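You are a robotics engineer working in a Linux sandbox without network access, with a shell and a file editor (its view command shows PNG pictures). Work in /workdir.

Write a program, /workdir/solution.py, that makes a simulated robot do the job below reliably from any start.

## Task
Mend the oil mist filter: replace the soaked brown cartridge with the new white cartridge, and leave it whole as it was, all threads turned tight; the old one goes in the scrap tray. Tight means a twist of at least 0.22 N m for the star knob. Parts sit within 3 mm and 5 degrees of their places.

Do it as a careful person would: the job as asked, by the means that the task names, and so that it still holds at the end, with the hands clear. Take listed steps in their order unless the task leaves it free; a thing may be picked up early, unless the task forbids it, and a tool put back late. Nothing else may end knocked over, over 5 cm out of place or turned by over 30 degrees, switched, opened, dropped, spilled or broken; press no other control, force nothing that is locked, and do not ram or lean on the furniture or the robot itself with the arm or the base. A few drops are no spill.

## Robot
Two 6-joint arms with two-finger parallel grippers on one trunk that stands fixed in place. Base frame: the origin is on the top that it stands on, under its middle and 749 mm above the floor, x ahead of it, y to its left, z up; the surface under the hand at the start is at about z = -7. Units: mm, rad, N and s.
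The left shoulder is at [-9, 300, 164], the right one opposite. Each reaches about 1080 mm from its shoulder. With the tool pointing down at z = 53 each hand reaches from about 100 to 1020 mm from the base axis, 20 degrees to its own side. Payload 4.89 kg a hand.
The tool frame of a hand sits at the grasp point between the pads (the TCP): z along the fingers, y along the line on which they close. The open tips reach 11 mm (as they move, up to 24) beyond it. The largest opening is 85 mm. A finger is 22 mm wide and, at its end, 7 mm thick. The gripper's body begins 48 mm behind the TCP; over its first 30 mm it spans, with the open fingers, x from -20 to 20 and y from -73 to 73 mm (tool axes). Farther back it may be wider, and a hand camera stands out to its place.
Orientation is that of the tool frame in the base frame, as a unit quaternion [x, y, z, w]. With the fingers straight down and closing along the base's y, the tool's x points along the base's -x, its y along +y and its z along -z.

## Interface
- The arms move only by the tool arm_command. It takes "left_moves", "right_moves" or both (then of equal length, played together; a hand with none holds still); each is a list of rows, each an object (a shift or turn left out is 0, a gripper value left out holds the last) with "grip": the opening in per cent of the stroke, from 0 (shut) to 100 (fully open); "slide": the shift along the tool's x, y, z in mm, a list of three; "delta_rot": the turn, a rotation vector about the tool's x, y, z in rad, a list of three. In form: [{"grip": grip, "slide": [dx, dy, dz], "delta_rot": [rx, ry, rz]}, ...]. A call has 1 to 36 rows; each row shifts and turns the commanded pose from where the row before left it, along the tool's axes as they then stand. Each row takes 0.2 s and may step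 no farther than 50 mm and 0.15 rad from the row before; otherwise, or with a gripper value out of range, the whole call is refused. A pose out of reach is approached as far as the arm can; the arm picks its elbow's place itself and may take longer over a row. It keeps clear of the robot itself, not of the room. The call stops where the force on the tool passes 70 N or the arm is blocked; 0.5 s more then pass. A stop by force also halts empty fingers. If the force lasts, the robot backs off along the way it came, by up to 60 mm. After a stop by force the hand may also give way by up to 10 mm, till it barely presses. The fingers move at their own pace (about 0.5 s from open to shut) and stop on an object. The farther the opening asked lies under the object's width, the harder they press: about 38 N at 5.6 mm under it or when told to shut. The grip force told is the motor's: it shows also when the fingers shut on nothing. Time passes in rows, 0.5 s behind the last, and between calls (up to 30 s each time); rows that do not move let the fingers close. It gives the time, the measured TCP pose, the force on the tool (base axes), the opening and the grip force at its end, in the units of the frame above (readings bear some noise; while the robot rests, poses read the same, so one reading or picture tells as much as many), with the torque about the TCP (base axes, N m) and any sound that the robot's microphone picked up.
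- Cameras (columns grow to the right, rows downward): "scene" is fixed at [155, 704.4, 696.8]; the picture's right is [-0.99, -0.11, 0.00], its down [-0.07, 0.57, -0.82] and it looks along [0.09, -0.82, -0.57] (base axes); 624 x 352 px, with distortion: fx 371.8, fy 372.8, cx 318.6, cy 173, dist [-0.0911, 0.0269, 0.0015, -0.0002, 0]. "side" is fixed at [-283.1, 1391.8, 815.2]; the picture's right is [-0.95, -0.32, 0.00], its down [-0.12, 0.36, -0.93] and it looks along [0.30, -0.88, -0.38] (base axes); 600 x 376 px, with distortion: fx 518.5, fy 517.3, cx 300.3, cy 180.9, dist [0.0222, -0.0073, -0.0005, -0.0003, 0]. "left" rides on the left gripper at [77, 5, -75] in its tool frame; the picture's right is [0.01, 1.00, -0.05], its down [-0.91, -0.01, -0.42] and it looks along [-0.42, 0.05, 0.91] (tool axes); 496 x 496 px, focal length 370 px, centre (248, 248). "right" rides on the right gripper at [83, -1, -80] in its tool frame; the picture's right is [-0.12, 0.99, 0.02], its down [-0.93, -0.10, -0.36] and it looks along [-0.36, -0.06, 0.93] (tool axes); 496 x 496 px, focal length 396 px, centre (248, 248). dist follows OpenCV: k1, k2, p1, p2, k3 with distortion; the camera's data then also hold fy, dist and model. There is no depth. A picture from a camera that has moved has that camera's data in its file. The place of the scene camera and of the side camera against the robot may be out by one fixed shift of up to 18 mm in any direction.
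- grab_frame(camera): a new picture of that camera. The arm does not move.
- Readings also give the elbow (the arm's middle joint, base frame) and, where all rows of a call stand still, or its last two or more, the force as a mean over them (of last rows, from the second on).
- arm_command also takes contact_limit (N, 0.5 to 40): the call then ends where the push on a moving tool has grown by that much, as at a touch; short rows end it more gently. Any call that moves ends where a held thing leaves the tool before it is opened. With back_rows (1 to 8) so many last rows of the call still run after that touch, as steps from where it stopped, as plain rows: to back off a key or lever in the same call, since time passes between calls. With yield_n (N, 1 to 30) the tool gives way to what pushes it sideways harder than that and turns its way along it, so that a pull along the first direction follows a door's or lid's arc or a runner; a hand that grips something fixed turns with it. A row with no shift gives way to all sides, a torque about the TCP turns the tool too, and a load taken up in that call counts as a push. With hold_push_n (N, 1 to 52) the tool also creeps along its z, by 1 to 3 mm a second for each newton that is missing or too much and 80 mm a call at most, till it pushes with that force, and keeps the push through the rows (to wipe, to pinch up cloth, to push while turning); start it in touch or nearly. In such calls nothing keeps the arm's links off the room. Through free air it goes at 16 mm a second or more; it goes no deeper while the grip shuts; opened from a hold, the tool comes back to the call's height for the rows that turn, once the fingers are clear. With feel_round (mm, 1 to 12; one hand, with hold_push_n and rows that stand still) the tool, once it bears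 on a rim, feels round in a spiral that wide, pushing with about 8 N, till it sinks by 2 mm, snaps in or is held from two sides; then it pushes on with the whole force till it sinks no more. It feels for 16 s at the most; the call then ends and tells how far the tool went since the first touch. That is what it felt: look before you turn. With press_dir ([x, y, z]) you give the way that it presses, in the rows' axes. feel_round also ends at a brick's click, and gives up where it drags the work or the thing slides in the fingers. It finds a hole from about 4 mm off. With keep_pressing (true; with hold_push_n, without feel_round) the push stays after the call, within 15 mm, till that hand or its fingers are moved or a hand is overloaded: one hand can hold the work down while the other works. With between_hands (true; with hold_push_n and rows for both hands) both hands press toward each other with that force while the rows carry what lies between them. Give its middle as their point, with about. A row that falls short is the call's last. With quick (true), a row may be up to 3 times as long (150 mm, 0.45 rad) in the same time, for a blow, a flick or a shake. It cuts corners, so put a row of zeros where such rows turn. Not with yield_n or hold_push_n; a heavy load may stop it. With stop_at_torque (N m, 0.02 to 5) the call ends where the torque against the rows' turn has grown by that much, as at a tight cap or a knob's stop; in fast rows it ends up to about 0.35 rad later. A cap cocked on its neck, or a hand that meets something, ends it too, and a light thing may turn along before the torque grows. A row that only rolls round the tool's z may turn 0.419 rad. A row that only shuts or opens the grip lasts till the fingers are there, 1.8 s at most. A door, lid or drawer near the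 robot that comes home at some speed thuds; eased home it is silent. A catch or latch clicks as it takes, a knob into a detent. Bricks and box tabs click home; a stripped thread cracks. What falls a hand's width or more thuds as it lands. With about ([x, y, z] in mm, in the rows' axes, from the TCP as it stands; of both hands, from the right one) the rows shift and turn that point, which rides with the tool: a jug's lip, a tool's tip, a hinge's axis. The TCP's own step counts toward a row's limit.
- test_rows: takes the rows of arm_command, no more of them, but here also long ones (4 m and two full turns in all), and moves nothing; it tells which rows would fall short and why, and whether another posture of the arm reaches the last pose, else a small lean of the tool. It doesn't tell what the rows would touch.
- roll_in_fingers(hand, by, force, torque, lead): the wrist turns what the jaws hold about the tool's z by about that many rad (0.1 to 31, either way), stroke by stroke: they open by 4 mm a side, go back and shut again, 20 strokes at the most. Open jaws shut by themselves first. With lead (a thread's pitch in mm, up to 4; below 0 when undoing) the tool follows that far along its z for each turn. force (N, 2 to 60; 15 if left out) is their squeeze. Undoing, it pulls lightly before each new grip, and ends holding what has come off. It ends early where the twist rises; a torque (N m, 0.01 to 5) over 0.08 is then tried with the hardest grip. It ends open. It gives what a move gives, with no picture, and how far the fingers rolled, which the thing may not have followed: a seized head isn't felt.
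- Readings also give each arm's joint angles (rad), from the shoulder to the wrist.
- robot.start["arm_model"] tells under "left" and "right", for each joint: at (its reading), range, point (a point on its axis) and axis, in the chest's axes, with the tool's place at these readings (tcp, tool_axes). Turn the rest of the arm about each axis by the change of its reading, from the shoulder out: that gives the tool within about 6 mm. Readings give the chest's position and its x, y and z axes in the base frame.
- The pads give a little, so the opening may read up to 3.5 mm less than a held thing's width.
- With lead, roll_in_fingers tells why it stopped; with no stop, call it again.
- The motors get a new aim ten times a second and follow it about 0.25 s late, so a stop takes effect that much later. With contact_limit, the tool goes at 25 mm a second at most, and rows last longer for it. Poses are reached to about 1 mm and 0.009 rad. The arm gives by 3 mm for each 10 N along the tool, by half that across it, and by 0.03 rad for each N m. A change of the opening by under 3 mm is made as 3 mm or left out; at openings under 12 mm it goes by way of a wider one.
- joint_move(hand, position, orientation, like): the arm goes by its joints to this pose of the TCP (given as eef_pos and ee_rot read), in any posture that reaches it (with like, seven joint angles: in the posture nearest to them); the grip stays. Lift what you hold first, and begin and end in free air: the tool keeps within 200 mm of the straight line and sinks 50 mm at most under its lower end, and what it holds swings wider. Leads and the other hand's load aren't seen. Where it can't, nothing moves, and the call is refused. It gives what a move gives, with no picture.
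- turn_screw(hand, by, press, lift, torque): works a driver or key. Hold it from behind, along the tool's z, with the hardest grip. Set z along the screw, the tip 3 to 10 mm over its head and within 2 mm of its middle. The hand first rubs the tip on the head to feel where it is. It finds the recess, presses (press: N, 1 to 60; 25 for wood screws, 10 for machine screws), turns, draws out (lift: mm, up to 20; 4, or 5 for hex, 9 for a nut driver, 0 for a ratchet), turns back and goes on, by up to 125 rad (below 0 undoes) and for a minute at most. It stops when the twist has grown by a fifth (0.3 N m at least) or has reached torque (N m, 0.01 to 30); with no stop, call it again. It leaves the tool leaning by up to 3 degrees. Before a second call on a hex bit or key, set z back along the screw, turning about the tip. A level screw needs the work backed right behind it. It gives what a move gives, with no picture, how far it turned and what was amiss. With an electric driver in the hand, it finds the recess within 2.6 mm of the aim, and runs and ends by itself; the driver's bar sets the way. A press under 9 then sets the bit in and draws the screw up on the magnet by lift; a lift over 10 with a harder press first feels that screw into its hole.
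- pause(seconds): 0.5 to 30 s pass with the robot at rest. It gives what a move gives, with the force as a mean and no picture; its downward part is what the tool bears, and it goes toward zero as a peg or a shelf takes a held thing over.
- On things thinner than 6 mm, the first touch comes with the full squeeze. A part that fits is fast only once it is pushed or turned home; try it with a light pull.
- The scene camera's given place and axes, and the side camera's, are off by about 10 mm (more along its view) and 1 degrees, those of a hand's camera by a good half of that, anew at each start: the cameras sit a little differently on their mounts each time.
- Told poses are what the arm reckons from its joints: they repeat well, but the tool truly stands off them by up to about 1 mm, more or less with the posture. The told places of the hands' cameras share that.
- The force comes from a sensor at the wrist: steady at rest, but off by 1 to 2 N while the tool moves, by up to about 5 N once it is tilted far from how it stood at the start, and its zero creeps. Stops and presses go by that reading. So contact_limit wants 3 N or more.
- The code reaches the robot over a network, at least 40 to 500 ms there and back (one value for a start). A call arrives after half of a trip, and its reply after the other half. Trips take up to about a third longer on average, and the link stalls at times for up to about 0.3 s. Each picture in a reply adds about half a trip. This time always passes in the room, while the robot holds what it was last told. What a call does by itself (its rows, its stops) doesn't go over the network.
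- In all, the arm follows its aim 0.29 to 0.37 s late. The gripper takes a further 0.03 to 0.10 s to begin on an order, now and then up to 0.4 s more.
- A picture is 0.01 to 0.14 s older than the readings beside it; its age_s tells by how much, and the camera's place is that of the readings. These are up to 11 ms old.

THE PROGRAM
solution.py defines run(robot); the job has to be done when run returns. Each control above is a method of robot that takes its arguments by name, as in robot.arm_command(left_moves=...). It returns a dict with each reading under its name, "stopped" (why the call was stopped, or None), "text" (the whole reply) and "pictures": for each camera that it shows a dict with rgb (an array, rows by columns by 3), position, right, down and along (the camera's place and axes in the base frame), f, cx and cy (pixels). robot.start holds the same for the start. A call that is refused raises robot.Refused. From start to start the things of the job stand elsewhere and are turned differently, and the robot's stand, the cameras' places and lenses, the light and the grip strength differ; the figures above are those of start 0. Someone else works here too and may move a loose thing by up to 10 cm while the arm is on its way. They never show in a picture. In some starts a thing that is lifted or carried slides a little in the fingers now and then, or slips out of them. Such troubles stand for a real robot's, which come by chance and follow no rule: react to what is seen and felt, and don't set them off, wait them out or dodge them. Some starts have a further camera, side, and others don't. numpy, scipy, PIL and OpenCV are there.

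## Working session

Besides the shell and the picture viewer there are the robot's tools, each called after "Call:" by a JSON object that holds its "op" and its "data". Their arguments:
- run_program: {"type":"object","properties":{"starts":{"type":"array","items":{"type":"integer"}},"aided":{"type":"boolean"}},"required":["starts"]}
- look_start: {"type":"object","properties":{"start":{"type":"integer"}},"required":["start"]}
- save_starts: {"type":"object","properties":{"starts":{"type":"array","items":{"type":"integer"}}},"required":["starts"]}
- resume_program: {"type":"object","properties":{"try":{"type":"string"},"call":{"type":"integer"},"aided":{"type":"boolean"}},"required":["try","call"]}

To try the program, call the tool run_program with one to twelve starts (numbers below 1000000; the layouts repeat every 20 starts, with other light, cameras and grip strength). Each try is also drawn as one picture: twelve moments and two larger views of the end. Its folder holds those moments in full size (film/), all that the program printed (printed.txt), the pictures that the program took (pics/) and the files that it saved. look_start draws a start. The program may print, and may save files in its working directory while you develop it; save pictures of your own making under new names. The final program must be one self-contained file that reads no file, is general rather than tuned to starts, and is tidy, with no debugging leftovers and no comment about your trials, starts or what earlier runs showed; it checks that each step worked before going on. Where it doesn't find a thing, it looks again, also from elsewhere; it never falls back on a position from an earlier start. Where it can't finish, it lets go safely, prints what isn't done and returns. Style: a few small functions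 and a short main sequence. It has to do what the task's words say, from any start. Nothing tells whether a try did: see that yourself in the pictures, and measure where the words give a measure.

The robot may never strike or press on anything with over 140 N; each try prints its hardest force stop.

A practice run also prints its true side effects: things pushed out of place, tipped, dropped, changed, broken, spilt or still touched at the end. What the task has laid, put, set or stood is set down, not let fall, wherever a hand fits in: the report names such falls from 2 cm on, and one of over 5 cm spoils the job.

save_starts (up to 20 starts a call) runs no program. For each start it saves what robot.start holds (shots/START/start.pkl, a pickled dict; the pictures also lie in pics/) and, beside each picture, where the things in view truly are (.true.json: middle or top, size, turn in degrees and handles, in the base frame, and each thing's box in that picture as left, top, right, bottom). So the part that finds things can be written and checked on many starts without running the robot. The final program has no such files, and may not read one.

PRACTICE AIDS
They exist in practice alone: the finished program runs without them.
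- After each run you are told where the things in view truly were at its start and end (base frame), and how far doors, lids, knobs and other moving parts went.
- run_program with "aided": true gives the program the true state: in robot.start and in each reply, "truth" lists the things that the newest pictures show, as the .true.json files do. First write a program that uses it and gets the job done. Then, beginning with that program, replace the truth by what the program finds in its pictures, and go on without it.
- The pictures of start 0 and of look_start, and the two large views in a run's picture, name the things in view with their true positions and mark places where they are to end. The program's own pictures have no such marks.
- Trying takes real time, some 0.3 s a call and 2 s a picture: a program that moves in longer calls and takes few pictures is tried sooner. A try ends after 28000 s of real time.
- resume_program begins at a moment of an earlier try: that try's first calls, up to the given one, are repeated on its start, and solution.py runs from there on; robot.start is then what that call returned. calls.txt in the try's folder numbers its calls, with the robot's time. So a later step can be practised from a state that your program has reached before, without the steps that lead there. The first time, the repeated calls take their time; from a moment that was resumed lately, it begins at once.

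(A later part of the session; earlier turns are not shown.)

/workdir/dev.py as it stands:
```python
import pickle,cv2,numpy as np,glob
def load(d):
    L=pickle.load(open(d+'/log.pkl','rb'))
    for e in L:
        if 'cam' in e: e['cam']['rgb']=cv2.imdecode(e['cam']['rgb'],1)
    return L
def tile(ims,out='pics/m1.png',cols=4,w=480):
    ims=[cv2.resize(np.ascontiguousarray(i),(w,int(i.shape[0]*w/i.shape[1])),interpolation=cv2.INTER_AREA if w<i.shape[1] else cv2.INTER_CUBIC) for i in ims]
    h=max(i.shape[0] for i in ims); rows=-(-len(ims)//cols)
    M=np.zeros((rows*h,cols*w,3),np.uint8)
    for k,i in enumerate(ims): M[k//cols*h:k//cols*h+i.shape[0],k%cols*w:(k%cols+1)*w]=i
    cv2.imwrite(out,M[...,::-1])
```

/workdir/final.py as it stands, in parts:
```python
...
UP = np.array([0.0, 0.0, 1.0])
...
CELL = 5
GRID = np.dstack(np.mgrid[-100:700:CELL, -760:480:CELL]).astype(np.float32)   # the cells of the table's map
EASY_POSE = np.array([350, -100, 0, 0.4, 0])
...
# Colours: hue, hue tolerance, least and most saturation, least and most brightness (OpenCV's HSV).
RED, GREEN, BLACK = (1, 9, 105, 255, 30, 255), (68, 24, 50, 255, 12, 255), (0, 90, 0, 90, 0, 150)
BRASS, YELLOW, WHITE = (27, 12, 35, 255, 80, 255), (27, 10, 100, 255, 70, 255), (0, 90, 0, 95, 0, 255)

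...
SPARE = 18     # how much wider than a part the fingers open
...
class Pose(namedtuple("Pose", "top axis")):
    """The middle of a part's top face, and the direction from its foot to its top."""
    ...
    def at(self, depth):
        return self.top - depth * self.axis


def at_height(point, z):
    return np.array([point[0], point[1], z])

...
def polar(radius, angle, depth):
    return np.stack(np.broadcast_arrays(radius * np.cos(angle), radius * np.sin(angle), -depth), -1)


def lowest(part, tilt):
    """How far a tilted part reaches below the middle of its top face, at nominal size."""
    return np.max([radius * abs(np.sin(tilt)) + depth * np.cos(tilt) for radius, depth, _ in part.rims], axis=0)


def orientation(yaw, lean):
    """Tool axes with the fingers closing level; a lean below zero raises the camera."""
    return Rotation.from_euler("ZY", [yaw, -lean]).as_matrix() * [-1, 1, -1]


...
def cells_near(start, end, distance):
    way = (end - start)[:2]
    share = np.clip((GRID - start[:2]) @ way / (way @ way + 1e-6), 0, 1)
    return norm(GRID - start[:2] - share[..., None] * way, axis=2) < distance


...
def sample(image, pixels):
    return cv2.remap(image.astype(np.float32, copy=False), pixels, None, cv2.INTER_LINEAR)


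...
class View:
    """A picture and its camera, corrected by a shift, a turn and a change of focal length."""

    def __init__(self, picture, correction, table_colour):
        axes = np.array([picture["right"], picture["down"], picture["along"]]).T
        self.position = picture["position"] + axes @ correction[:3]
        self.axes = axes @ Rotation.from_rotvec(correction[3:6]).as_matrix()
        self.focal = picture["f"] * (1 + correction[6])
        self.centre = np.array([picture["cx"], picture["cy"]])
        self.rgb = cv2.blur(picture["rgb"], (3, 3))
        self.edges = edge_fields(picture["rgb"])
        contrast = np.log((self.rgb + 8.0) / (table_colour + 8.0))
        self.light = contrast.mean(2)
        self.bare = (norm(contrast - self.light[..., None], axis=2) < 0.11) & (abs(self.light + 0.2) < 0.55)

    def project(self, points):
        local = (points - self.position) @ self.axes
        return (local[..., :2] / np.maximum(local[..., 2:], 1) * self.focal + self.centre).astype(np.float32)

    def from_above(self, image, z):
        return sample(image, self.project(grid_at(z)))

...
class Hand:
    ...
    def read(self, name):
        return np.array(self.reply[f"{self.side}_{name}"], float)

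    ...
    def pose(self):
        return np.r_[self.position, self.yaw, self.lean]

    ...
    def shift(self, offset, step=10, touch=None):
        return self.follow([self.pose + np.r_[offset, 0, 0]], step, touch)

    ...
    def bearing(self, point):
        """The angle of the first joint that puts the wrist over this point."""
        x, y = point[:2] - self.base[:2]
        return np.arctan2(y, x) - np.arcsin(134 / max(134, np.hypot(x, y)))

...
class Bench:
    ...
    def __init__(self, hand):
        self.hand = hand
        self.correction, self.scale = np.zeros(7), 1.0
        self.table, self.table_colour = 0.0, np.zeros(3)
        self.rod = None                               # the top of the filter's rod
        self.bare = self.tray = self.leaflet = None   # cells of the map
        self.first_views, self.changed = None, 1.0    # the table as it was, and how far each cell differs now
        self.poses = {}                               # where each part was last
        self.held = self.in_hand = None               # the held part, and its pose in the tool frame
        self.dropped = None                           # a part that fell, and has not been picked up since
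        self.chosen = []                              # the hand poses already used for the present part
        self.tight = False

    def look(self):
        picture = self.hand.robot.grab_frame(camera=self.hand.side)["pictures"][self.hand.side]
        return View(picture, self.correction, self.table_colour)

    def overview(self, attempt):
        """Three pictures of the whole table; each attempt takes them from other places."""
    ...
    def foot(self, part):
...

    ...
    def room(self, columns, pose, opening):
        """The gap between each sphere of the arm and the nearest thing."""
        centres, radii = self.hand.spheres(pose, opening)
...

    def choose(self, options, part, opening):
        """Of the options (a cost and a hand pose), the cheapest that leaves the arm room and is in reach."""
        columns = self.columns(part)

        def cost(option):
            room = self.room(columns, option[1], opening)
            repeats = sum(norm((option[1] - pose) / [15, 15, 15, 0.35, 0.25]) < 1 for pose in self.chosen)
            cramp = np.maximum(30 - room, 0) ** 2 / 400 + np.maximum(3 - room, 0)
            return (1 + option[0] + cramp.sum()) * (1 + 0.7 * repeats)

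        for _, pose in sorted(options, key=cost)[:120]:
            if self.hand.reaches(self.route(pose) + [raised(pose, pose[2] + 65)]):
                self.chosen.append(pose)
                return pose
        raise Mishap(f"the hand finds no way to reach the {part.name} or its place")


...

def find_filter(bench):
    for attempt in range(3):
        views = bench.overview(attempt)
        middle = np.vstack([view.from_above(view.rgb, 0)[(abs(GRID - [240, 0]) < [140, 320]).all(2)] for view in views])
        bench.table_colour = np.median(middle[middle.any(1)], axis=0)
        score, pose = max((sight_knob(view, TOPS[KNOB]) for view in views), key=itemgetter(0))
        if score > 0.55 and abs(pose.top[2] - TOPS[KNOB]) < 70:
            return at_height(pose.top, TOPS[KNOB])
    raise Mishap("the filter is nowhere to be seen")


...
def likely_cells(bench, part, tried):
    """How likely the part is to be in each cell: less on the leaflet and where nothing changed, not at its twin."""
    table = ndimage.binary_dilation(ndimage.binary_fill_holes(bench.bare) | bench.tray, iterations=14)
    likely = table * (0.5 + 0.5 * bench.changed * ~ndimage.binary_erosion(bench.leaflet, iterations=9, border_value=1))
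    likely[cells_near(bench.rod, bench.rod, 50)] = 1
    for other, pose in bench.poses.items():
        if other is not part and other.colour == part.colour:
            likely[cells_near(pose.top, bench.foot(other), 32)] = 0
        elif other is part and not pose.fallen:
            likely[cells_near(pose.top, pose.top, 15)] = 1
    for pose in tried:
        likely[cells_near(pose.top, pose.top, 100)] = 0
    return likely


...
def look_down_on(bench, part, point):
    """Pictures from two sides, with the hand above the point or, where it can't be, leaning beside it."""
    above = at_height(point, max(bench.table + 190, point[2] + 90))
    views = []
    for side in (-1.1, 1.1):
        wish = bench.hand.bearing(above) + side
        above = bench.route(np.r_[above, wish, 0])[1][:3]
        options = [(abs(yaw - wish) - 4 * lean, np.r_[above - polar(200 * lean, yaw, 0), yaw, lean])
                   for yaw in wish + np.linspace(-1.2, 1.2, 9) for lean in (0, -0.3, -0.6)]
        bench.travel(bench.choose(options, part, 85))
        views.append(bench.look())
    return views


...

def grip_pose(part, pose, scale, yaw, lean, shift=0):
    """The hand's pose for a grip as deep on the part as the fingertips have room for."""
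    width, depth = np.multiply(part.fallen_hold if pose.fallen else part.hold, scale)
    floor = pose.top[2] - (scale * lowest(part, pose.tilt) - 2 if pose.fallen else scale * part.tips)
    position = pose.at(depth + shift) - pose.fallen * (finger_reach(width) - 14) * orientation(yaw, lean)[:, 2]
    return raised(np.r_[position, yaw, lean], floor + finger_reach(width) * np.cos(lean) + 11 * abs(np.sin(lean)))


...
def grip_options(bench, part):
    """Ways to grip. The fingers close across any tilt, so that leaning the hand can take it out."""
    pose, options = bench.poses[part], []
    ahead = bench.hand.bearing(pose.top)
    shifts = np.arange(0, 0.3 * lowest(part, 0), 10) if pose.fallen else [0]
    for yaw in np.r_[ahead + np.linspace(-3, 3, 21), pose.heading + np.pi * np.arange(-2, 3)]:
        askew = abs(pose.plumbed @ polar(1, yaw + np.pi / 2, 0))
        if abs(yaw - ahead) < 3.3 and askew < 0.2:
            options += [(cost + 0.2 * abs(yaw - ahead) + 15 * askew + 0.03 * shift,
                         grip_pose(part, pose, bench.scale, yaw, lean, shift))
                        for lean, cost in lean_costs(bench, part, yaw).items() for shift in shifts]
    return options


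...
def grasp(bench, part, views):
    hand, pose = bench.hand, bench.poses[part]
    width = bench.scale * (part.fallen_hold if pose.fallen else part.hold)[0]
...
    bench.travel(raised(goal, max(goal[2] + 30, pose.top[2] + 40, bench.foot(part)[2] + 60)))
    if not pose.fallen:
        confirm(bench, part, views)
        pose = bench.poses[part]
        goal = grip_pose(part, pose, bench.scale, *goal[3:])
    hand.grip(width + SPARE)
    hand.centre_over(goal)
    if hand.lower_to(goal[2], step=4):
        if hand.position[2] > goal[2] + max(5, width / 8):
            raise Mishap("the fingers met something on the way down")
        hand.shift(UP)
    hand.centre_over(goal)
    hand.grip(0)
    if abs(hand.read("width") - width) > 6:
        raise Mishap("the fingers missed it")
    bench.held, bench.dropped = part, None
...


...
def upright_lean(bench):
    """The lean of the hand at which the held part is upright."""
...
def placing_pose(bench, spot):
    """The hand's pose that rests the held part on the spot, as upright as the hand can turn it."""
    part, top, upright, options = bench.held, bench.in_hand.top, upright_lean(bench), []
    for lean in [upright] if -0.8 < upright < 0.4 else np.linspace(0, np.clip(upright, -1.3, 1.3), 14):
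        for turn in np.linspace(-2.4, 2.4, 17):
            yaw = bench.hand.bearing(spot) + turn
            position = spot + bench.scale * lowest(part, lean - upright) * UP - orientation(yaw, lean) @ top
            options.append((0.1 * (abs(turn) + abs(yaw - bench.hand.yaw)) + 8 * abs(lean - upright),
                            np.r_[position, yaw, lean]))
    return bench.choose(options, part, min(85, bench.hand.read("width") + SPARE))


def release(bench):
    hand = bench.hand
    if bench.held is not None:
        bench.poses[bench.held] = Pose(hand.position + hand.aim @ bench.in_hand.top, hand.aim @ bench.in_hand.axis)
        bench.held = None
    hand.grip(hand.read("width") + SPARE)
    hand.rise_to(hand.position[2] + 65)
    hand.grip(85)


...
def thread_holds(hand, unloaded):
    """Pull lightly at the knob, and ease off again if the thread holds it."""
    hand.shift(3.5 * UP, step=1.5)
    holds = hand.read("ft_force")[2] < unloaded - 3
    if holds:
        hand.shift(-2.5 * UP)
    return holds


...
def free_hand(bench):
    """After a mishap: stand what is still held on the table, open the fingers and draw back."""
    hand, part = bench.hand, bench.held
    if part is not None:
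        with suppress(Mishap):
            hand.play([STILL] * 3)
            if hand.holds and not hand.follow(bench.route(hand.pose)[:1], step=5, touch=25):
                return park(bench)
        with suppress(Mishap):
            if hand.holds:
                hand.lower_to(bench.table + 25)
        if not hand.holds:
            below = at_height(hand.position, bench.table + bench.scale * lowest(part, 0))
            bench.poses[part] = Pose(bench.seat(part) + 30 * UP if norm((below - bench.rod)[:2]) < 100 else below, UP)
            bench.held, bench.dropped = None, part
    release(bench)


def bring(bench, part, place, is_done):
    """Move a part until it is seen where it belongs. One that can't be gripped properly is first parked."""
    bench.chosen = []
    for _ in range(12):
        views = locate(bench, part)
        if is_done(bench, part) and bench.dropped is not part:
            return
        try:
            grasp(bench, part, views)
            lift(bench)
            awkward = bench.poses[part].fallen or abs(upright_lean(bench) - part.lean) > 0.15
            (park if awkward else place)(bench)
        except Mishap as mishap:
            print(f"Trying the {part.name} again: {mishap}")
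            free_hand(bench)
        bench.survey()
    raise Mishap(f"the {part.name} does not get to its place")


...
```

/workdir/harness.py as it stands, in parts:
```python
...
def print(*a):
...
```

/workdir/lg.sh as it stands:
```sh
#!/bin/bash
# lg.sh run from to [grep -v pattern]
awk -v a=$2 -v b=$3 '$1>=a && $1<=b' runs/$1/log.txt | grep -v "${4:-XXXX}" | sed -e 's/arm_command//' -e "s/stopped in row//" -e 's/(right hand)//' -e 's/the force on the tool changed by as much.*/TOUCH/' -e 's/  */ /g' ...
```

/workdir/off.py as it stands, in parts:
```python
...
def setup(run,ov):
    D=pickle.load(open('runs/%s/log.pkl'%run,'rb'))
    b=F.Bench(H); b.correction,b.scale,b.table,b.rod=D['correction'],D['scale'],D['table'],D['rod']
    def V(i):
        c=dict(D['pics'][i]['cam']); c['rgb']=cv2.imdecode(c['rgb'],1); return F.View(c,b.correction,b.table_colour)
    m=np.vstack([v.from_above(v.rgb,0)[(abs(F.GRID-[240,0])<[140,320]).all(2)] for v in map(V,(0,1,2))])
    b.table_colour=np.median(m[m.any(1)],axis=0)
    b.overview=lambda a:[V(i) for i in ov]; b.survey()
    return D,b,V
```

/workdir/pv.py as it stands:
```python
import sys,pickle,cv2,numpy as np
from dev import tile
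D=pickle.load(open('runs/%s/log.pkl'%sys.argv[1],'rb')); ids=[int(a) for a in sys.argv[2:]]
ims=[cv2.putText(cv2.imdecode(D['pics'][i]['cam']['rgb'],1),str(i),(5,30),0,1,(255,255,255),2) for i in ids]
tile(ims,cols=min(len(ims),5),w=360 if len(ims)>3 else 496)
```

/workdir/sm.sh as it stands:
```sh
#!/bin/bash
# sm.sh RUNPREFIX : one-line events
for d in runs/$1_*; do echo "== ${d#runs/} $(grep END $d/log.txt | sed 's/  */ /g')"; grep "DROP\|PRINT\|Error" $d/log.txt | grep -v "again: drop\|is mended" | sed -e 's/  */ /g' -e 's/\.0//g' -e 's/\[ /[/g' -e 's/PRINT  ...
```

```bash
cd /workdir && cat > sm2.sh <<'E'
#!/bin/bash
./sm.sh $1 ${2:-90} | grep -v "DROP.*tilt [0-2]$" | awk '{k=$0; sub(/^ *[0-9]+ [0-9]+ /,"",k); if (k!=p) print; p=k}'
E
chmod +x sm2.sh; ./sm2.sh 026
```

```text
== 026_start12  660 1201 END cpu 76 pics 128
 131 269 hood again: it slipped from the fingers 
 396 712 retainer again: it slipped from the fingers 
 472 834 DROP hood from [330. -99. 250.] rests [332, -98, 122] tilt 3
== 026_start13  749 1637 END cpu 91 pics 151
 345 758 DROP new cartridge from [217. -52. 244.] rests [256, -19, 18] tilt 90
 410 894 new cartridge again: it slipped from the fingers 
== 026_start14  957 1693 END cpu 158 pics 176
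 113 236 DROP star knob from [272. -222. 220.] rests [102, -185, 4] tilt 180
 310 497 DROP hood from [221. -48. 280.] rests [251, -107, 122] tilt 22
 545 916 retainer again: it is no longer where it was 
== 026_start18  617 940 END cpu 248 pics 96
 154 325 DROP hood from [175. -118. 300.] rests [-91, -154, 34] tilt 89
 386 694 hood again: the fingers met something on the way down 
 613 931 Stopped: the hood is nowhere to be seen. Not done: take off the hood; take off th
== 026_start23  581 1016 END cpu 59 pics 111
 89 189 star knob again: it does not lift freely 
== 026_start27 1502 2641 END cpu 519 pics 378
 149 307 DROP hood from [342. -144. 270.] rests [326, -87, 119] tilt 23
 374 705 old cartridge again: it is no longer where it was 
1095 2099 DROP new cartridge from [417. -78. 240.] rests [378, 54, 18] tilt 90
1138 2172 new cartridge again: the fingers met something on the way down 
1498 2637 Stopped: the new cartridge does not get to its place. Not done: fit the new cart
== 026_start37  765 1636 END cpu 151 pics 162
 109 258 DROP star knob from [347. -131. 221.] rests [383, -174, 15] tilt 43
 195 437 DROP hood from [327. -138. 269.] rests [351, -87, 125] tilt 23
 382 830 DROP new cartridge from [360. -77. 257.] rests [269, -69, 27] tilt 97
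== 026_start5  845 1542 END cpu 212 pics 194
 369 671 DROP old cartridge from [278. 230. 196.] rests [293, 191, 24] tilt 90
 484 909 old cartridge again: the fingers met something on the way down 
 841 1538 Stopped: the old cartridge does not get to its place. Not done: put the old cart
```

```bash
cd /workdir && ./lg.sh 026_start23 45 135 "test\|near\|search" | cut -c1-120; echo; ./lg.sh 026_start27 400 640 "test\|near\|search" | cut -c1-130 | head -24; echo; ./lg.sh 026_start27 1095 1200 "test\|near\|search" | cut -c1-130 | head -12;  echo; ./lg.sh 026_start5 369 520 "test\|near\|search" | cut -c1-130 | head -22
```

```text
 47 109 FOUND new cartridge [273.1 50.3 68.7] seat [17.3 128.3 -60.3] tilt 0.3 err [-0.1 0.2 -0.6] tilt 0
 53 120 FOUND star knob [255.6 -77.9 200.4] seat [-0.1 0. -0.1] tilt 0.9 err [-0.2 0.1 -0. ] tilt 0
 54 120 choose star knob [255.7 -77.9 198.8] yaw 0.40 lean 0.00 room [9. 9. 86. 183. 236.]
 59 131 PICKED star knob w 41.4 [0. 0. -1.9] [0.7 -1. 0.9]
 65 141 thread True [255.8 -77.7 199.8] [0.3 -0.6 0.1]
 71 153 thread True [255.7 -78. 200.9] [0.2 -0.4 -0.2]
 77 166 thread True [255.6 -77.9 201.8] [0. -0.3 -0.3]
 83 178 thread True [255.5 -78.1 203. ] [-0.2 -0.8 -0.4]
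 88 188 thread False [255.4 -78. 203.9] [-0.7 -0.7 -2.4]
 89 189 [255.4, -78.0, 203.9] w 41.4 F [-0.6, -0.6, -1.2] Tz 0.0 [' 4 : TOUCH
 89 189 PRINT Trying the star knob again: it does not lift freely 
 91 192 [255.4, -78.0, 203.9] w 41.4 F [-0.6, -0.4, -1.1] Tz 0.0 [' 4 : TOUCH
 92 193 [255.4, -78.0, 203.9] w 41.4 F [-0.3, -0.1, 0.6] Tz 0.02 [' 2 : TOUCH
 111 217 FOUND star knob [255.7 -78.1 206.1] seat [-0. -0.1 5.6] tilt 1.2 err [-0. -0. 0.7] tilt 0
 112 217 choose star knob [255.9 -78.1 204.6] yaw 1.00 lean 0.00 room [14. 14. 91. 183. 241.]
 117 226 PICKED star knob w 40.3 [0.4 -0. -0.7] [0. -0.6 0.5]
 122 236 thread False [256. -77.6 208.4] [0.1 -0.6 -0.4]
 124 237 choose star knob [270.3 -229.8 22.5] yaw 0.54 lean -0.00 room [13. 13. 45. 89. 142.]
 128 252 [270.1, -228.8, 21.8] w 41.4 F [0.5, -0.8, 0.6] Tz 0.01 [' 28 : TOUCH

 407 756 FOUND old cartridge [323.9 -72.5 111.5] seat [-0.7 -0.3 0.1] tilt 0.3 err [0.1 0.5 -0. ] tilt 0
 408 756 choose old cartridge [323.9 -72.5 103.1] yaw 2.11 lean -0.60 room [22. 20. 29. 141. 117.]
 414 770 PICKED old cartridge w 48.1 [4.5 0. -6.8] [-0.9 -1.2 1.1]
 416 776 choose old cartridge [290.7 139.4 55.2] yaw 1.56 lean -0.60 room [14. 14. 115. 132. 138.]
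 424 797 DROP old cartridge from [290. 139. 74.] rests [287.0, 136.0, 31.0] tilt 0
 424 797 PRINT Trying the old cartridge again: drop 
 443 822 FOUND old cartridge [286.9 136.5 63.8] seat [-37.6 208.7 -47.6] tilt 0.6 err [0. 0.8 0.2] tilt 0
 469 884 FOUND old cartridge [285.2 141.9 55.6] seat [-39.4 214.2 -55.7] tilt 0.3 err [-1.8 6.1 -7.9] tilt 0
 495 938 FOUND old cartridge [287.1 136.5 63.9] seat [-37.5 208.8 -47.4] tilt 0.5 err [0. 0.8 0.4] tilt 0
 502 958 FOUND old cartridge [286.9 136.6 63.1] seat [-37.6 208.9 -48.3] tilt 0.3 err [-0.2 0.4 -0.5] tilt 0
 503 958 choose old cartridge [286.9 136.6 54.7] yaw 0.96 lean -0.60 room [14. 14. 114. 125. 91.]
 512 975 PICKED old cartridge w 48.5 [4.1 -0. -6.5] [-1.2 0.1 0.6]
 514 977 choose old cartridge [290.2 139.2 55.7] yaw 0.36 lean -0.60 room [15. 15. 115. 62. 72.]
 522 993 DROP old cartridge from [290. 140. 100.] rests [290.0, 140.0, 31.0] tilt 0
 522 993 PRINT Trying the old cartridge again: drop 
 581 1106 FOUND old cartridge [288.3 146. 54.5] seat [-36.3 218.2 -56.8] tilt 0.3 err [-1.9 6.1 -9. ] tilt 0
 607 1167 FOUND old cartridge [288.6 145. 54.6] seat [-36. 217.3 -56.8] tilt 0.2 err [-1.3 5. -8.9] tilt 0
 608 1167 choose old cartridge [288.6 145. 46.2] yaw 0.66 lean -0.60 room [6. 6. 106. 93. 74.]
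 610 1174 PRINT Trying the old cartridge again: it is no longer where it was 

1095 2099 DROP new cartridge from [417. -78. 240.] rests [378.0, 54.0, 18.0] tilt 90
1095 2099 PRINT Trying the new cartridge again: drop 
1114 2125 FOUND new cartridge [352.8 33.8 16.9] seat [28.3 106.1 -94.4] tilt 90.1 err [0.3 0.1 -1. ] tilt 90
1134 2162 FOUND new cartridge [353.3 34.5 15.6] seat [28.8 106.8 -95.8] tilt 90.6 err [0.8 0.8 -2.1] tilt 90
1135 2162 choose new cartridge [386.8 61.2 22.1] yaw 0.67 lean 0.07 room [-5. 17. 29. 108. 61.]
1138 2172 [386.5, 60.8, 44.0] w 66.3 F [0.9, -0.1, 0.9] Tz 0.0 [' 11 : TOUCH
1138 2172 PRINT Trying the new cartridge again: the fingers met something on the way down 
1157 2198 FOUND new cartridge [352.3 33.7 18. ] seat [27.8 105.9 -93.3] tilt 88.3 err [-0.2 -0.1 -0.9] tilt 90
1158 2198 choose new cartridge [377.4 53.5 23.1] yaw 0.75 lean 0.22 room [-4. 18. 9. 76. 46.]
1166 2213 [377.8, 54.4, 42.4] w 66.3 F [1.0, 0.6, 0.9] Tz -0.02 [' 12 : TOUCH
1166 2213 PRINT Trying the new cartridge again: the fingers met something on the way down 
1199 2267 FOUND new cartridge [403.8 74.2 17.7] seat [79.3 146.5 -93.7] tilt 89.0 err [0.5 0.8 -0.9] tilt 90

 369 671 DROP old cartridge from [278. 230. 196.] rests [293.0, 191.0, 24.0] tilt 90
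 369 671 PRINT Trying the old cartridge again: drop 
 399 720 FOUND old cartridge [294. 157.4 25. ] seat [24.3 295.5 -92. ] tilt 87.6 err [0.4 -0.3 -0.4] tilt 90
 431 795 FOUND old cartridge [292.5 224.7 25.2] seat [22.8 362.7 -91.7] tilt 89.0 err [0.2 0.4 0.6] tilt 90
 451 835 FOUND old cartridge [294. 157.9 24.6] seat [24.3 296. -92.4] tilt 89.4 err [0.2 0.2 0.3] tilt 90
 477 894 FOUND old cartridge [294.1 157.8 23.6] seat [24.4 295.9 -93.4] tilt 89.9 err [0.2 0.1 -0.5] tilt 90
 478 894 choose old cartridge [293.5 180.3 29.3] yaw 1.60 lean 0.22 room [-7. -4. 23. 163. 93.]
 484 909 [293.6, 180.8, 43.6] w 68.0 F [-0.4, -1.2, 1.4] Tz 0.03 [' 13 : TOUCH
 484 909 PRINT Trying the old cartridge again: the fingers met something on the way down 
 503 934 FOUND old cartridge [294.1 158.6 22.8] seat [24.4 296.7 -94.2] tilt 90.7 err [0.3 0.9 -0.8] tilt 90
 504 934 choose old cartridge [293.5 182.8 29. ] yaw 1.57 lean -0.08 room [-5. -4. 50. 176. 155.]
 511 950 [293.7, 183.7, 42.0] w 68.0 F [0.3, -0.8, 1.7] Tz 0.03 [' 13 : TOUCH
 511 950 PRINT Trying the old cartridge again: the fingers met something on the way down 
```

```bash
cd /workdir && ./lg.sh 026_start18 154 440 "test\|near" | cut -c1-110 | head -32; echo; ./lg.sh 026_start27 425 470 "test" | cut -c1-120; python pv.py 026_start27 $(./lg.sh 026_start27 425 450 | grep near | grep -o "\[[0-9]*, [0-9]*\]" | tr -d '[],' | head -2)
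```

```text
 154 325 DROP hood from [175. -118. 300.] rests [-91.0, -154.0, 34.0] tilt 89
 154 325 PRINT Trying the hood again: drop 
 174 351 search hood [33, 34] 0.19 [356.6 -33.9 39.5] tilt 84.8 err [388.3 111.8 0.1] tilt 89
 182 367 search hood [35, 36, 37] 0.19 [22.4 0.3 -10.1] tilt 179.9 err [113.4 154.2 16. ] tilt 89
 188 382 search hood [38, 39] 0.21 [20.6 -18.3 -4.5] tilt 175.8 err [108.7 139. 21.4] tilt 89
 188 382 search hood [35, 36, 37] 0.15 [241.4 -20.3 45.7] tilt 82.7 err [391.9 133. 4.1] tilt 89
 194 404 search hood [40, 41] 0.17 [304.4 -54.7 -9.8] tilt 178.5 err [393.9 98.8 16.3] tilt 89
 194 404 search hood [35, 36, 37] 0.19 [568.4 -572.8 29.4] tilt 97.4 err [624.8 -467.3 3.1] tilt 89
 202 431 search hood [42, 43] 0.21 [502.6 -682.7 43.4] tilt 92.4 err [653.6 -530.4 12. ] tilt 89
 210 447 search hood [44, 45, 46] 0.11 [325.8 -51.6 5.3] tilt 176.3 err [415.7 98.7 31.3] tilt 89
 216 463 search hood [47, 48] 0.12 [248.9 -50. 44.6] tilt 89.1 err [399.8 99.3 9.6] tilt 89
 216 463 search hood [44, 45, 46] 0.12 [661.4 291.1 118.7] tilt 7.4 err [746.1 449.5 25.1] tilt 89
 272 492 search hood [44, 45, 46] 0.11 [670.6 -604.5 38.7] tilt 94.2 err [701.8 -446.2 9.1] tilt 89
 279 516 search hood [50, 51] 0.29 [692.6 -600.1 35.6] tilt 91.4 err [723.5 -443.9 3.1] tilt 89
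 287 531 search hood [52, 53, 54] 0.32 [-144.8 -167.3 28.9] tilt 97.0 err [3.9 1.6 2.2] tilt 89
 304 552 search hood [55, 56] 0.46 [-31.8 -139.8 33.3] tilt 89.4 err [0.9 -0.3 -1.2] tilt 89
 304 552 FOUND hood [-31.8 -139.8 33.3] seat [-343.3 -95.5 -140.5] tilt 89.4 err [0.9 -0.3 -1.2] tilt 89
 310 568 search hood [57, 58] 0.21 [-8. -22.2 -8.6] tilt 174.8 err [87.9 134.1 17.3] tilt 89
 318 585 search hood [59, 60, 61] 0.20 [25.5 -0.5 -8.6] tilt 175.0 err [111.2 152.9 17.2] tilt 89
 326 602 search hood [62, 63] 0.20 [13.7 -1.7 -6.8] tilt 178.2 err [104. 154. 19.2] tilt 89
 326 602 search hood [59, 60, 61] 0.19 [561.6 -572.5 34.7] tilt 97.4 err [618.7 -467.5 8.4] tilt 89
 328 621 search hood [59, 60, 61] 0.16 [126.7 356.7 -6.1] tilt 176.0 err [214.1 508.7 19.9] tilt 89
 369 655 search hood [67, 66, 65] 0.13 [401.7 -48.3 44.2] tilt 90.1 err [432.7 108.1 10.3] tilt 89
 376 672 search hood [68, 69] 0.15 [321.3 81.3 -1.4] tilt 179.9 err [412.2 235.3 24.7] tilt 89
 376 672 FOUND hood [-32. -139.8 33.4] seat [-343.5 -95.5 -140.5] tilt 89.2 err [0.8 -0.4 -1.5] tilt 89
 377 672 choose hood [-94.9 -155.7 31.6] yaw 3.22 lean -0.81 room [9. 15. 72. 157. 118.]
 386 694 [-94.1, -155.4, 48.6] w 85.3 F [-2.1, 0.3, 1.4] Tz -0.01 [' 13 : TOUCH
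 386 694 PRINT Trying the hood again: the fingers met something on the way down 
 405 724 search hood [73, 74] 0.22 [8.5 -18.1 -9.2] tilt 178.2 err [99.4 134. 16.9] tilt 89
 413 744 search hood [75, 76, 77] 0.19 [19.5 2.1 -9.2] tilt 176.5 err [113.3 153.7 16.8] tilt 89
 420 760 search hood [78, 79] 0.21 [22.2 -7.6 4.5] tilt 179.8 err [113.4 146.5 30.6] tilt 89
 420 760 search hood [75, 76, 77] 0.16 [126. 355.7 -8.7] tilt 176.6 err [213.4 509. 17.3] tilt 89

 443 822 near old cartridge [102, 103] 0.40 [286.9 136.5 63.8] tilt 0.6 err [0. 0.8 0.2] tilt 0
 443 822 search old cartridge [102, 103] 0.39 [286.8 136.6 63.9] tilt 0.3 err [-0.1 0.7 0.4] tilt 0
 443 822 FOUND old cartridge [286.9 136.5 63.8] seat [-37.6 208.7 -47.6] tilt 0.6 err [0. 0.8 0.2] tilt 0
 449 835 near old cartridge [104, 105] 0.23 [287.1 136.6 63.3] tilt 0.6 err [0.2 0.9 -0.2] tilt 0
 449 835 search old cartridge [104, 105] 0.23 [287.2 136.8 63.6] tilt 0.2 err [0.1 0.9 0. ] tilt 0
 457 850 search old cartridge [108, 107, 106] 0.10 [429.5 -90.5 29.2] tilt 82.6 err [164.3 -250.3 -6. ] tilt 0
 463 865 near old cartridge [109, 110] 0.10 [420.8 -83.1 49.1] tilt 68.6 err [151.9 -243.3 6.2] tilt 0
 463 865 search old cartridge [109, 110] 0.27 [282.5 144. 55.5] tilt 1.9 err [-3.9 7.2 -8. ] tilt 0
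 463 865 search old cartridge [108, 107, 106] 0.07 [375.9 -28.3 180.6] tilt 97.7 err [82.1 -132.8 153.9] tilt 0
 469 884 near old cartridge [111, 112] 0.05 [372.8 -47. 168.3] tilt 91.2 err [72.9 -153.2 138. ] tilt 0
 469 884 search old cartridge [111, 112] 0.51 [285.2 141.9 55.6] tilt 0.3 err [-1.8 6.1 -7.9] tilt 0
 469 884 FOUND old cartridge [285.2 141.9 55.6] seat [-39.4 214.2 -55.7] tilt 0.3 err [-1.8 6.1 -7.9] tilt 0
```

View /workdir/pics/m1.png

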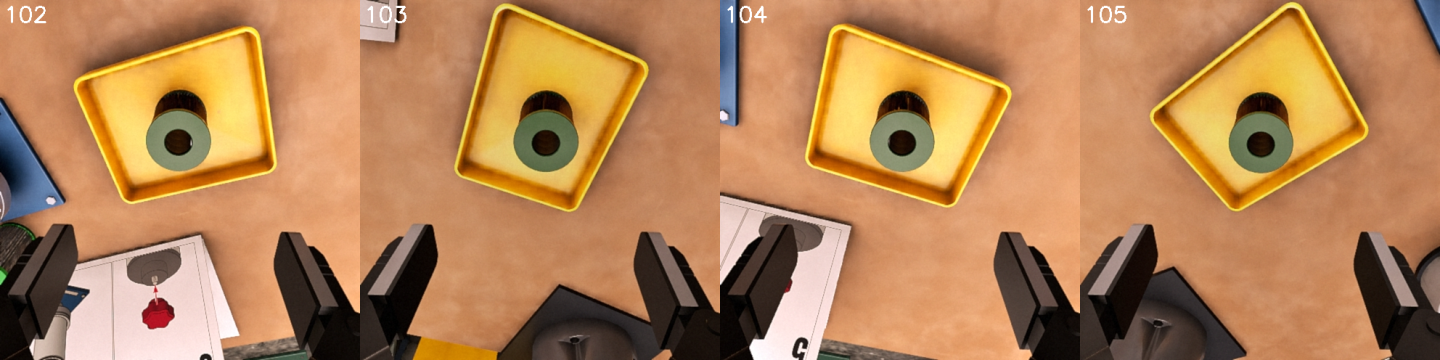

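```bash
cd /workdir && cat > c7.py <<'E'
import sys,glob,re,pickle,cv2,numpy as np,final as F
np.set_printoptions(linewidth=200)
N={"old cartridge":(F.OLD,(19,0)),"retainer":(F.RETAINER,(19,14)),"star knob":(F.KNOB,(10,0)),"hood":(F.HOOD,(28,16))}
hsv=lambda c:cv2.cvtColor(np.uint8(np.clip(c,0,255)).reshape(-1,1,3),cv2.COLOR_RGB2HSV)[:,0].astype(int)
best={}
for d in sorted(glob.glob('runs/0[12]*')):
    try: t=open(d+'/log.txt').read()
    except: continue
    n=len(re.findall('near old cartridge',t)); k=int(d.split('start')[1])
    if n>=best.get(k,(1,))[0]: best[k]=(n,d)
for k in sorted(best):
    d=best[k][1]; D=pickle.load(open(d+'/log.pkl','rb'))
    def V(i):
        c=dict(D['pics'][i]['cam']); c['rgb']=cv2.imdecode(c['rgb'],1); return F.View(c,D['correction'],np.zeros(3))
    px=np.vstack([V(i).rgb.reshape(-1,3) for i in range(3)]); m=px.min(1); w=np.median(px[(m>np.percentile(m,94))&(px.max(1)<254)],axis=0); g=w.mean()/w
    o='%2d g%s'%(k,np.int32(g*100-100))
    for name,(p,(r,dp)) in list(N.items())[:2]:
        C=[]
        for m in re.finditer(r'near %s \[(\d+), (\d+)\] (\S+) \[(.*?)\] tilt (\S+) err \[(.*?)\]'%name,open(d+'/log.txt').read()):
            if float(m[5])>4 or np.abs(np.array(m[6].split(),float)).max()>3 or len(C)>10: continue
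            for i in (int(m[1]),int(m[2])):
                v=V(i); C.append(np.median(F.sample(v.rgb,v.project(np.array(m[4].split(),float)+D['scale']*F.polar(r,np.arange(12)*.52,dp))[None])[0],0))
        if C:
            C=np.array(C); o+=' | '+name[:3]
            for X in (hsv(C),hsv(C*g)): o+=' h%d-%d s%d-%d'%(X[:,0].min(),X[:,0].max(),X[:,1].min(),X[:,1].max())
    print(o,flush=True)
E
python c7.py
```

```text
 0 g[-2 -1  5] | old h50-53 s58-78 h57-58 s44-63 | ret h24-29 s97-141 h24-30 s84-133
 1 g[0 1 0] | old h68-73 s53-89 h67-71 s55-89 | ret h24-27 s95-131 h24-29 s95-132
 2 g[-3 -6 10] | old h50-51 s90-92 h57-57 s60-62 | ret h25-30 s49-179 h17-28 s19-167
 4 g[-2 -2  4] | old h55-57 s64-87 h61-62 s53-80 | ret h26-30 s90-139 h25-30 s79-130
 5 g[ 0 -2  3] | old h58-58 s67-75 h60-62 s59-64 | ret h29-32 s57-123 h27-30 s48-118
 6 g[-2  0  4] | old h56-58 s51-78 h63-65 s48-76 | ret h24-30 s58-156 h24-33 s48-149
 7 g[-2  0  2] | old h60-61 s48-61 h65-67 s54-67 | ret h24-30 s68-149 h25-33 s63-143
 8 g[-1  0  1] | old h57-60 s47-55 h60-63 s49-56 | ret h28-32 s88-115 h30-34 s86-111
 9 g[-8  1  8] | old h46-50 s60-75 h62-65 s56-74 | ret h22-25 s103-199 h25-33 s81-189
10 g[ 0  1 -1] | old h61-63 s36-70 h61-61 s41-76 | ret h29-30 s23-94 h31-35 s29-97
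11 g[ 0 -2  3] | old h56-60 s58-74 h60-65 s53-68 | ret h28-33 s100-126 h27-32 s90-119
12 g[-2  0  3] | old h56-58 s51-62 h62-64 s49-58 | ret h28-30 s68-105 h29-32 s60-97
13 g[-1 -2  3] | old h58-60 s60-96 h61-66 s58-88 | ret h26-28 s137-157 h26-28 s130-151
14 g[-2  0  2] | old h53-55 s63-76 h57-59 s58-70 | ret h24-30 s105-152 h25-32 s101-148
15 g[ 1  0 -1] | old h71-77 s50-71 h69-73 s47-68 | ret h27-38 s31-101 h26-32 s34-107
16 g[-2  2  0] | old h64-65 s45-64 h65-68 s56-73 | ret h22-30 s78-162 h24-33 s78-159
17 g[-6 -1  8] | old h38-46 s69-93 h50-53 s50-76 | ret h22-30 s78-139 h24-37 s60-120
18 g[-1 -3  5] | old h59-60 s67-86 h63-66 s58-75 | ret h27-31 s116-150 h25-29 s104-141
19 g[-1 -2  3] | old h60-61 s61-73 h64-66 s58-72 | ret h27-32 s104-135 h27-32 s94-128
23 g[-6 -4 12] | old h49-54 s73-101 h63-67 s50-83 | ret h20-27 s143-214 h20-29 s120-204
27 g[-5  3  3] | old h37-45 s57-98 h48-51 s57-97 | ret h23-29 s51-118 h30-41 s45-105
37 g[-2  1  1] | old h65-67 s42-70 h68-73 s52-78 | ret h24-30 s48-119 h27-35 s44-113
```

```bash
cd /workdir && python - <<'E'
s=open('final.py').read()
def rep(a,b,n=1):
    global s
    assert s.count(a)==n,(s.count(a),a)
    s=s.replace(a,b)
rep("(68, 24, 50, 255, 12, 255)","(65, 26, 30, 255, 12, 255)")
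rep("(27, 12, 35, 255, 80, 255), (27, 10, 100, 255, 70, 255), (0, 90, 0, 95, 0, 255)","(28, 14, 25, 255, 80, 255), (28, 11, 90, 255, 70, 255), (0, 90, 0, 70, 0, 255)")
rep('''    """A picture and its camera, corrected by a shift, a turn and a change of focal length."""

    def __init__(self, picture, correction, table_colour):''','''    """A white-balanced picture and its camera, corrected by a shift, a turn and a change of focal length."""

    def __init__(self, picture, correction, balance, table_colour):''')
rep('''self.rgb = cv2.blur(picture["rgb"], (3, 3))''','''self.rgb = np.uint8(np.minimum(cv2.blur(picture["rgb"], (3, 3)) * balance, 255))''')
rep('''        self.correction, self.scale = np.zeros(7), 1.0
''','''        self.correction, self.balance, self.scale = np.zeros(7), np.ones(3), 1.0
''')
rep("View(picture, self.correction, self.table_colour)","View(picture, self.correction, self.balance, self.table_colour)")
rep('''def find_filter(bench):
    for attempt in range(3):
        views = bench.overview(attempt)
        middle = np.vstack([view.from_above(view.rgb, 0)[(abs(GRID - [240, 0]) < [140, 320]).all(2)] for view in views])
        bench.table_colour = np.median(middle[middle.any(1)], axis=0)
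''','''def learn_colours(bench, views):
    """Take the palest things in view, which are the leaflet, for white, and note the table's colour."""
    pixels = np.reshape([view.rgb for view in views], (-1, 3))
    white = np.median(pixels[pixels.min(1) >= np.percentile(pixels.min(1), 94)], axis=0)
    gain = np.clip(white.mean() / white, 0.85, 1.15)
    middle = np.vstack([view.from_above(view.rgb, 0)[(abs(GRID - [240, 0]) < [140, 320]).all(2)] for view in views])
    bench.balance, bench.table_colour = gain * bench.balance, gain * np.median(middle[middle.any(1)], axis=0)


def find_filter(bench):
    for attempt in range(3):
        views = bench.overview(attempt)
        learn_colours(bench, views)
''')
rep('''    hand.shift(3.5 * UP, step=1.5)
    holds = hand.read("ft_force")[2] < unloaded - 3
    if holds:
        hand.shift(-2.5 * UP)
    return holds
''','''    for pull in (3.5, 2.5):
        hand.shift(pull * UP, step=1.5)
        if hand.read("ft_force")[2] < unloaded - 3:
            hand.shift(-2.5 * UP)
            return True
    return False
''')
rep('''        if is_done(bench, part) and bench.dropped is not part:
            return
''','''        if is_done(bench, part) and not bench.dropped:
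            return
        bench.dropped = False
''')
rep("    bench.held, bench.dropped = part, None\n","")
rep("bench.held, bench.dropped = None, part","bench.held, bench.dropped = None, True")
rep("self.dropped = None                           # a part that fell, and has not been picked up since","self.dropped = False                          # the present part fell, so it still has to be set down")
rep('''def grip_pose(part''','''def hold_for(part, pose, yaw):
    """The grip's nominal width and depth, and how far askew it is: round the part or, if it fits, end to end."""
    along, length = abs(pose.plumbed @ polar(1, yaw + np.pi / 2, 0)), lowest(part, 0)
    if along > 0.98 and 50 < length < 75:
        return length, length / 2, 0.15
    return *(part.fallen_hold if pose.fallen else part.hold), along


def grip_pose(part''')
rep("np.multiply(part.fallen_hold if pose.fallen else part.hold, scale)","np.multiply(hold_for(part, pose, yaw)[:2], scale)")
rep("pose.heading + np.pi * np.arange(-2, 3)]:","pose.heading + np.pi / 2 * np.arange(-4, 5)]:")
rep("askew = abs(pose.plumbed @ polar(1, yaw + np.pi / 2, 0))\n        if","askew = hold_for(part, pose, yaw)[2]\n        if")
rep('''                         grip_pose(part, pose, bench.scale, yaw, lean, shift))
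''','''                         grip_pose(part, pose, bench.scale, yaw, lean, shift), bench.scale * width + SPARE)
''')
rep("askew = hold_for(part, pose, yaw)[2]","width, _, askew = hold_for(part, pose, yaw)")
rep('''    shifts = np.arange(0, 0.3 * lowest(part, 0), 10) if pose.fallen else [0]
''','')
rep('''width, _, askew = hold_for(part, pose, yaw)
''','''width, depth, askew = hold_for(part, pose, yaw)
        shifts = np.arange(0, max(0, pose.fallen * (lowest(part, 0) - 2 * depth)) + 1, 10)
''')
rep('''    width = bench.scale * (part.fallen_hold if pose.fallen else part.hold)[0]
    goal = bench.choose(grip_options(bench, part), part, min(85, width + SPARE))
''','''    goal = bench.choose(grip_options(bench, part), part)
    width = bench.scale * hold_for(part, pose, goal[3])[0]
''')
rep('''    bench.in_hand = Pose((pose.top - hand.position) @ hand.aim * [1, 0, 1], pose.plumbed @ hand.aim * [1, 0, 1])
''','''    axis = pose.plumbed @ hand.aim
    squared = [1, round(abs(axis[1])), 1]   # the jaws centre the part and set it square
    bench.held, bench.in_hand = part, Pose((pose.top - hand.position) @ hand.aim * squared, axis * squared)
''')
rep('''    def choose(self, options, part, opening):
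        """Of the options (a cost and a hand pose), the''','''    def choose(self, options, part):
        """Of the options (a cost, a hand pose and an opening), the''')
rep("self.room(columns, option[1], opening)","self.room(columns, option[1], min(85, option[2]))")
rep("for _, pose in sorted(options","for _, pose, _ in sorted(options")
rep("yaw, 0), yaw, lean])\n","yaw, 0), yaw, lean], 85)\n")
rep("bench.choose(options, part, 85)","bench.choose(options, part)")
a=s.index("    part, top, upright, options = "); b=s.index("def release")
s=s[:a]+'''    part, upright, options = bench.held, upright_lean(bench), []
    for lean in [upright] if -0.8 < upright < 0.4 else np.linspace(0, np.clip(upright, -1.3, 1.3), 14):
        for turn in np.linspace(-2.4, 2.4, 17):
            yaw = bench.hand.bearing(spot) + turn
            held = bench.in_hand.turned(orientation(yaw, lean))
            position = spot + bench.scale * lowest(part, held.tilt) * UP - held.top
            options.append((0.1 * (abs(turn) + abs(yaw - bench.hand.yaw)) + 8 * held.tilt,
                            np.r_[position, yaw, lean], bench.hand.read("width") + SPARE))
    return bench.choose(options, part)


'''+s[b:]
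rep("Pose(hand.position + hand.aim @ bench.in_hand.top, hand.aim @ bench.in_hand.axis)","bench.in_hand.turned(hand.aim, hand.position)")
rep('''        return self.top - depth * self.axis
''','''        return self.top - depth * self.axis

    def turned(self, axes, origin=0):
        return Pose(origin + axes @ self.top, axes @ self.axis)
''')
rep("np.mgrid[-100:700:CELL","np.mgrid[-240:700:CELL")
rep('''        elif other is part and not pose.fallen:
            likely[cells_near(pose.top, pose.top, 15)] = 1
''','''        elif other is part:
            likely[cells_near(pose.top, bench.foot(part), 15)] = 1
''')
open('final.py','w').write(s)
s=open('off.py').read()
s=s.replace("b.correction,b.table_colour)","b.correction,b.balance,b.table_colour)")
a=s.index("    m=np.vstack"); b=s.index("    b.overview")
open('off.py','w').write(s[:a]+"    F.learn_colours(b,[V(i) for i in range(3)])\n"+s[b:])
E
python pv.py 026_start18 35 36 37 44 45 46 52 53 54 55
```

```text
(no output)
```

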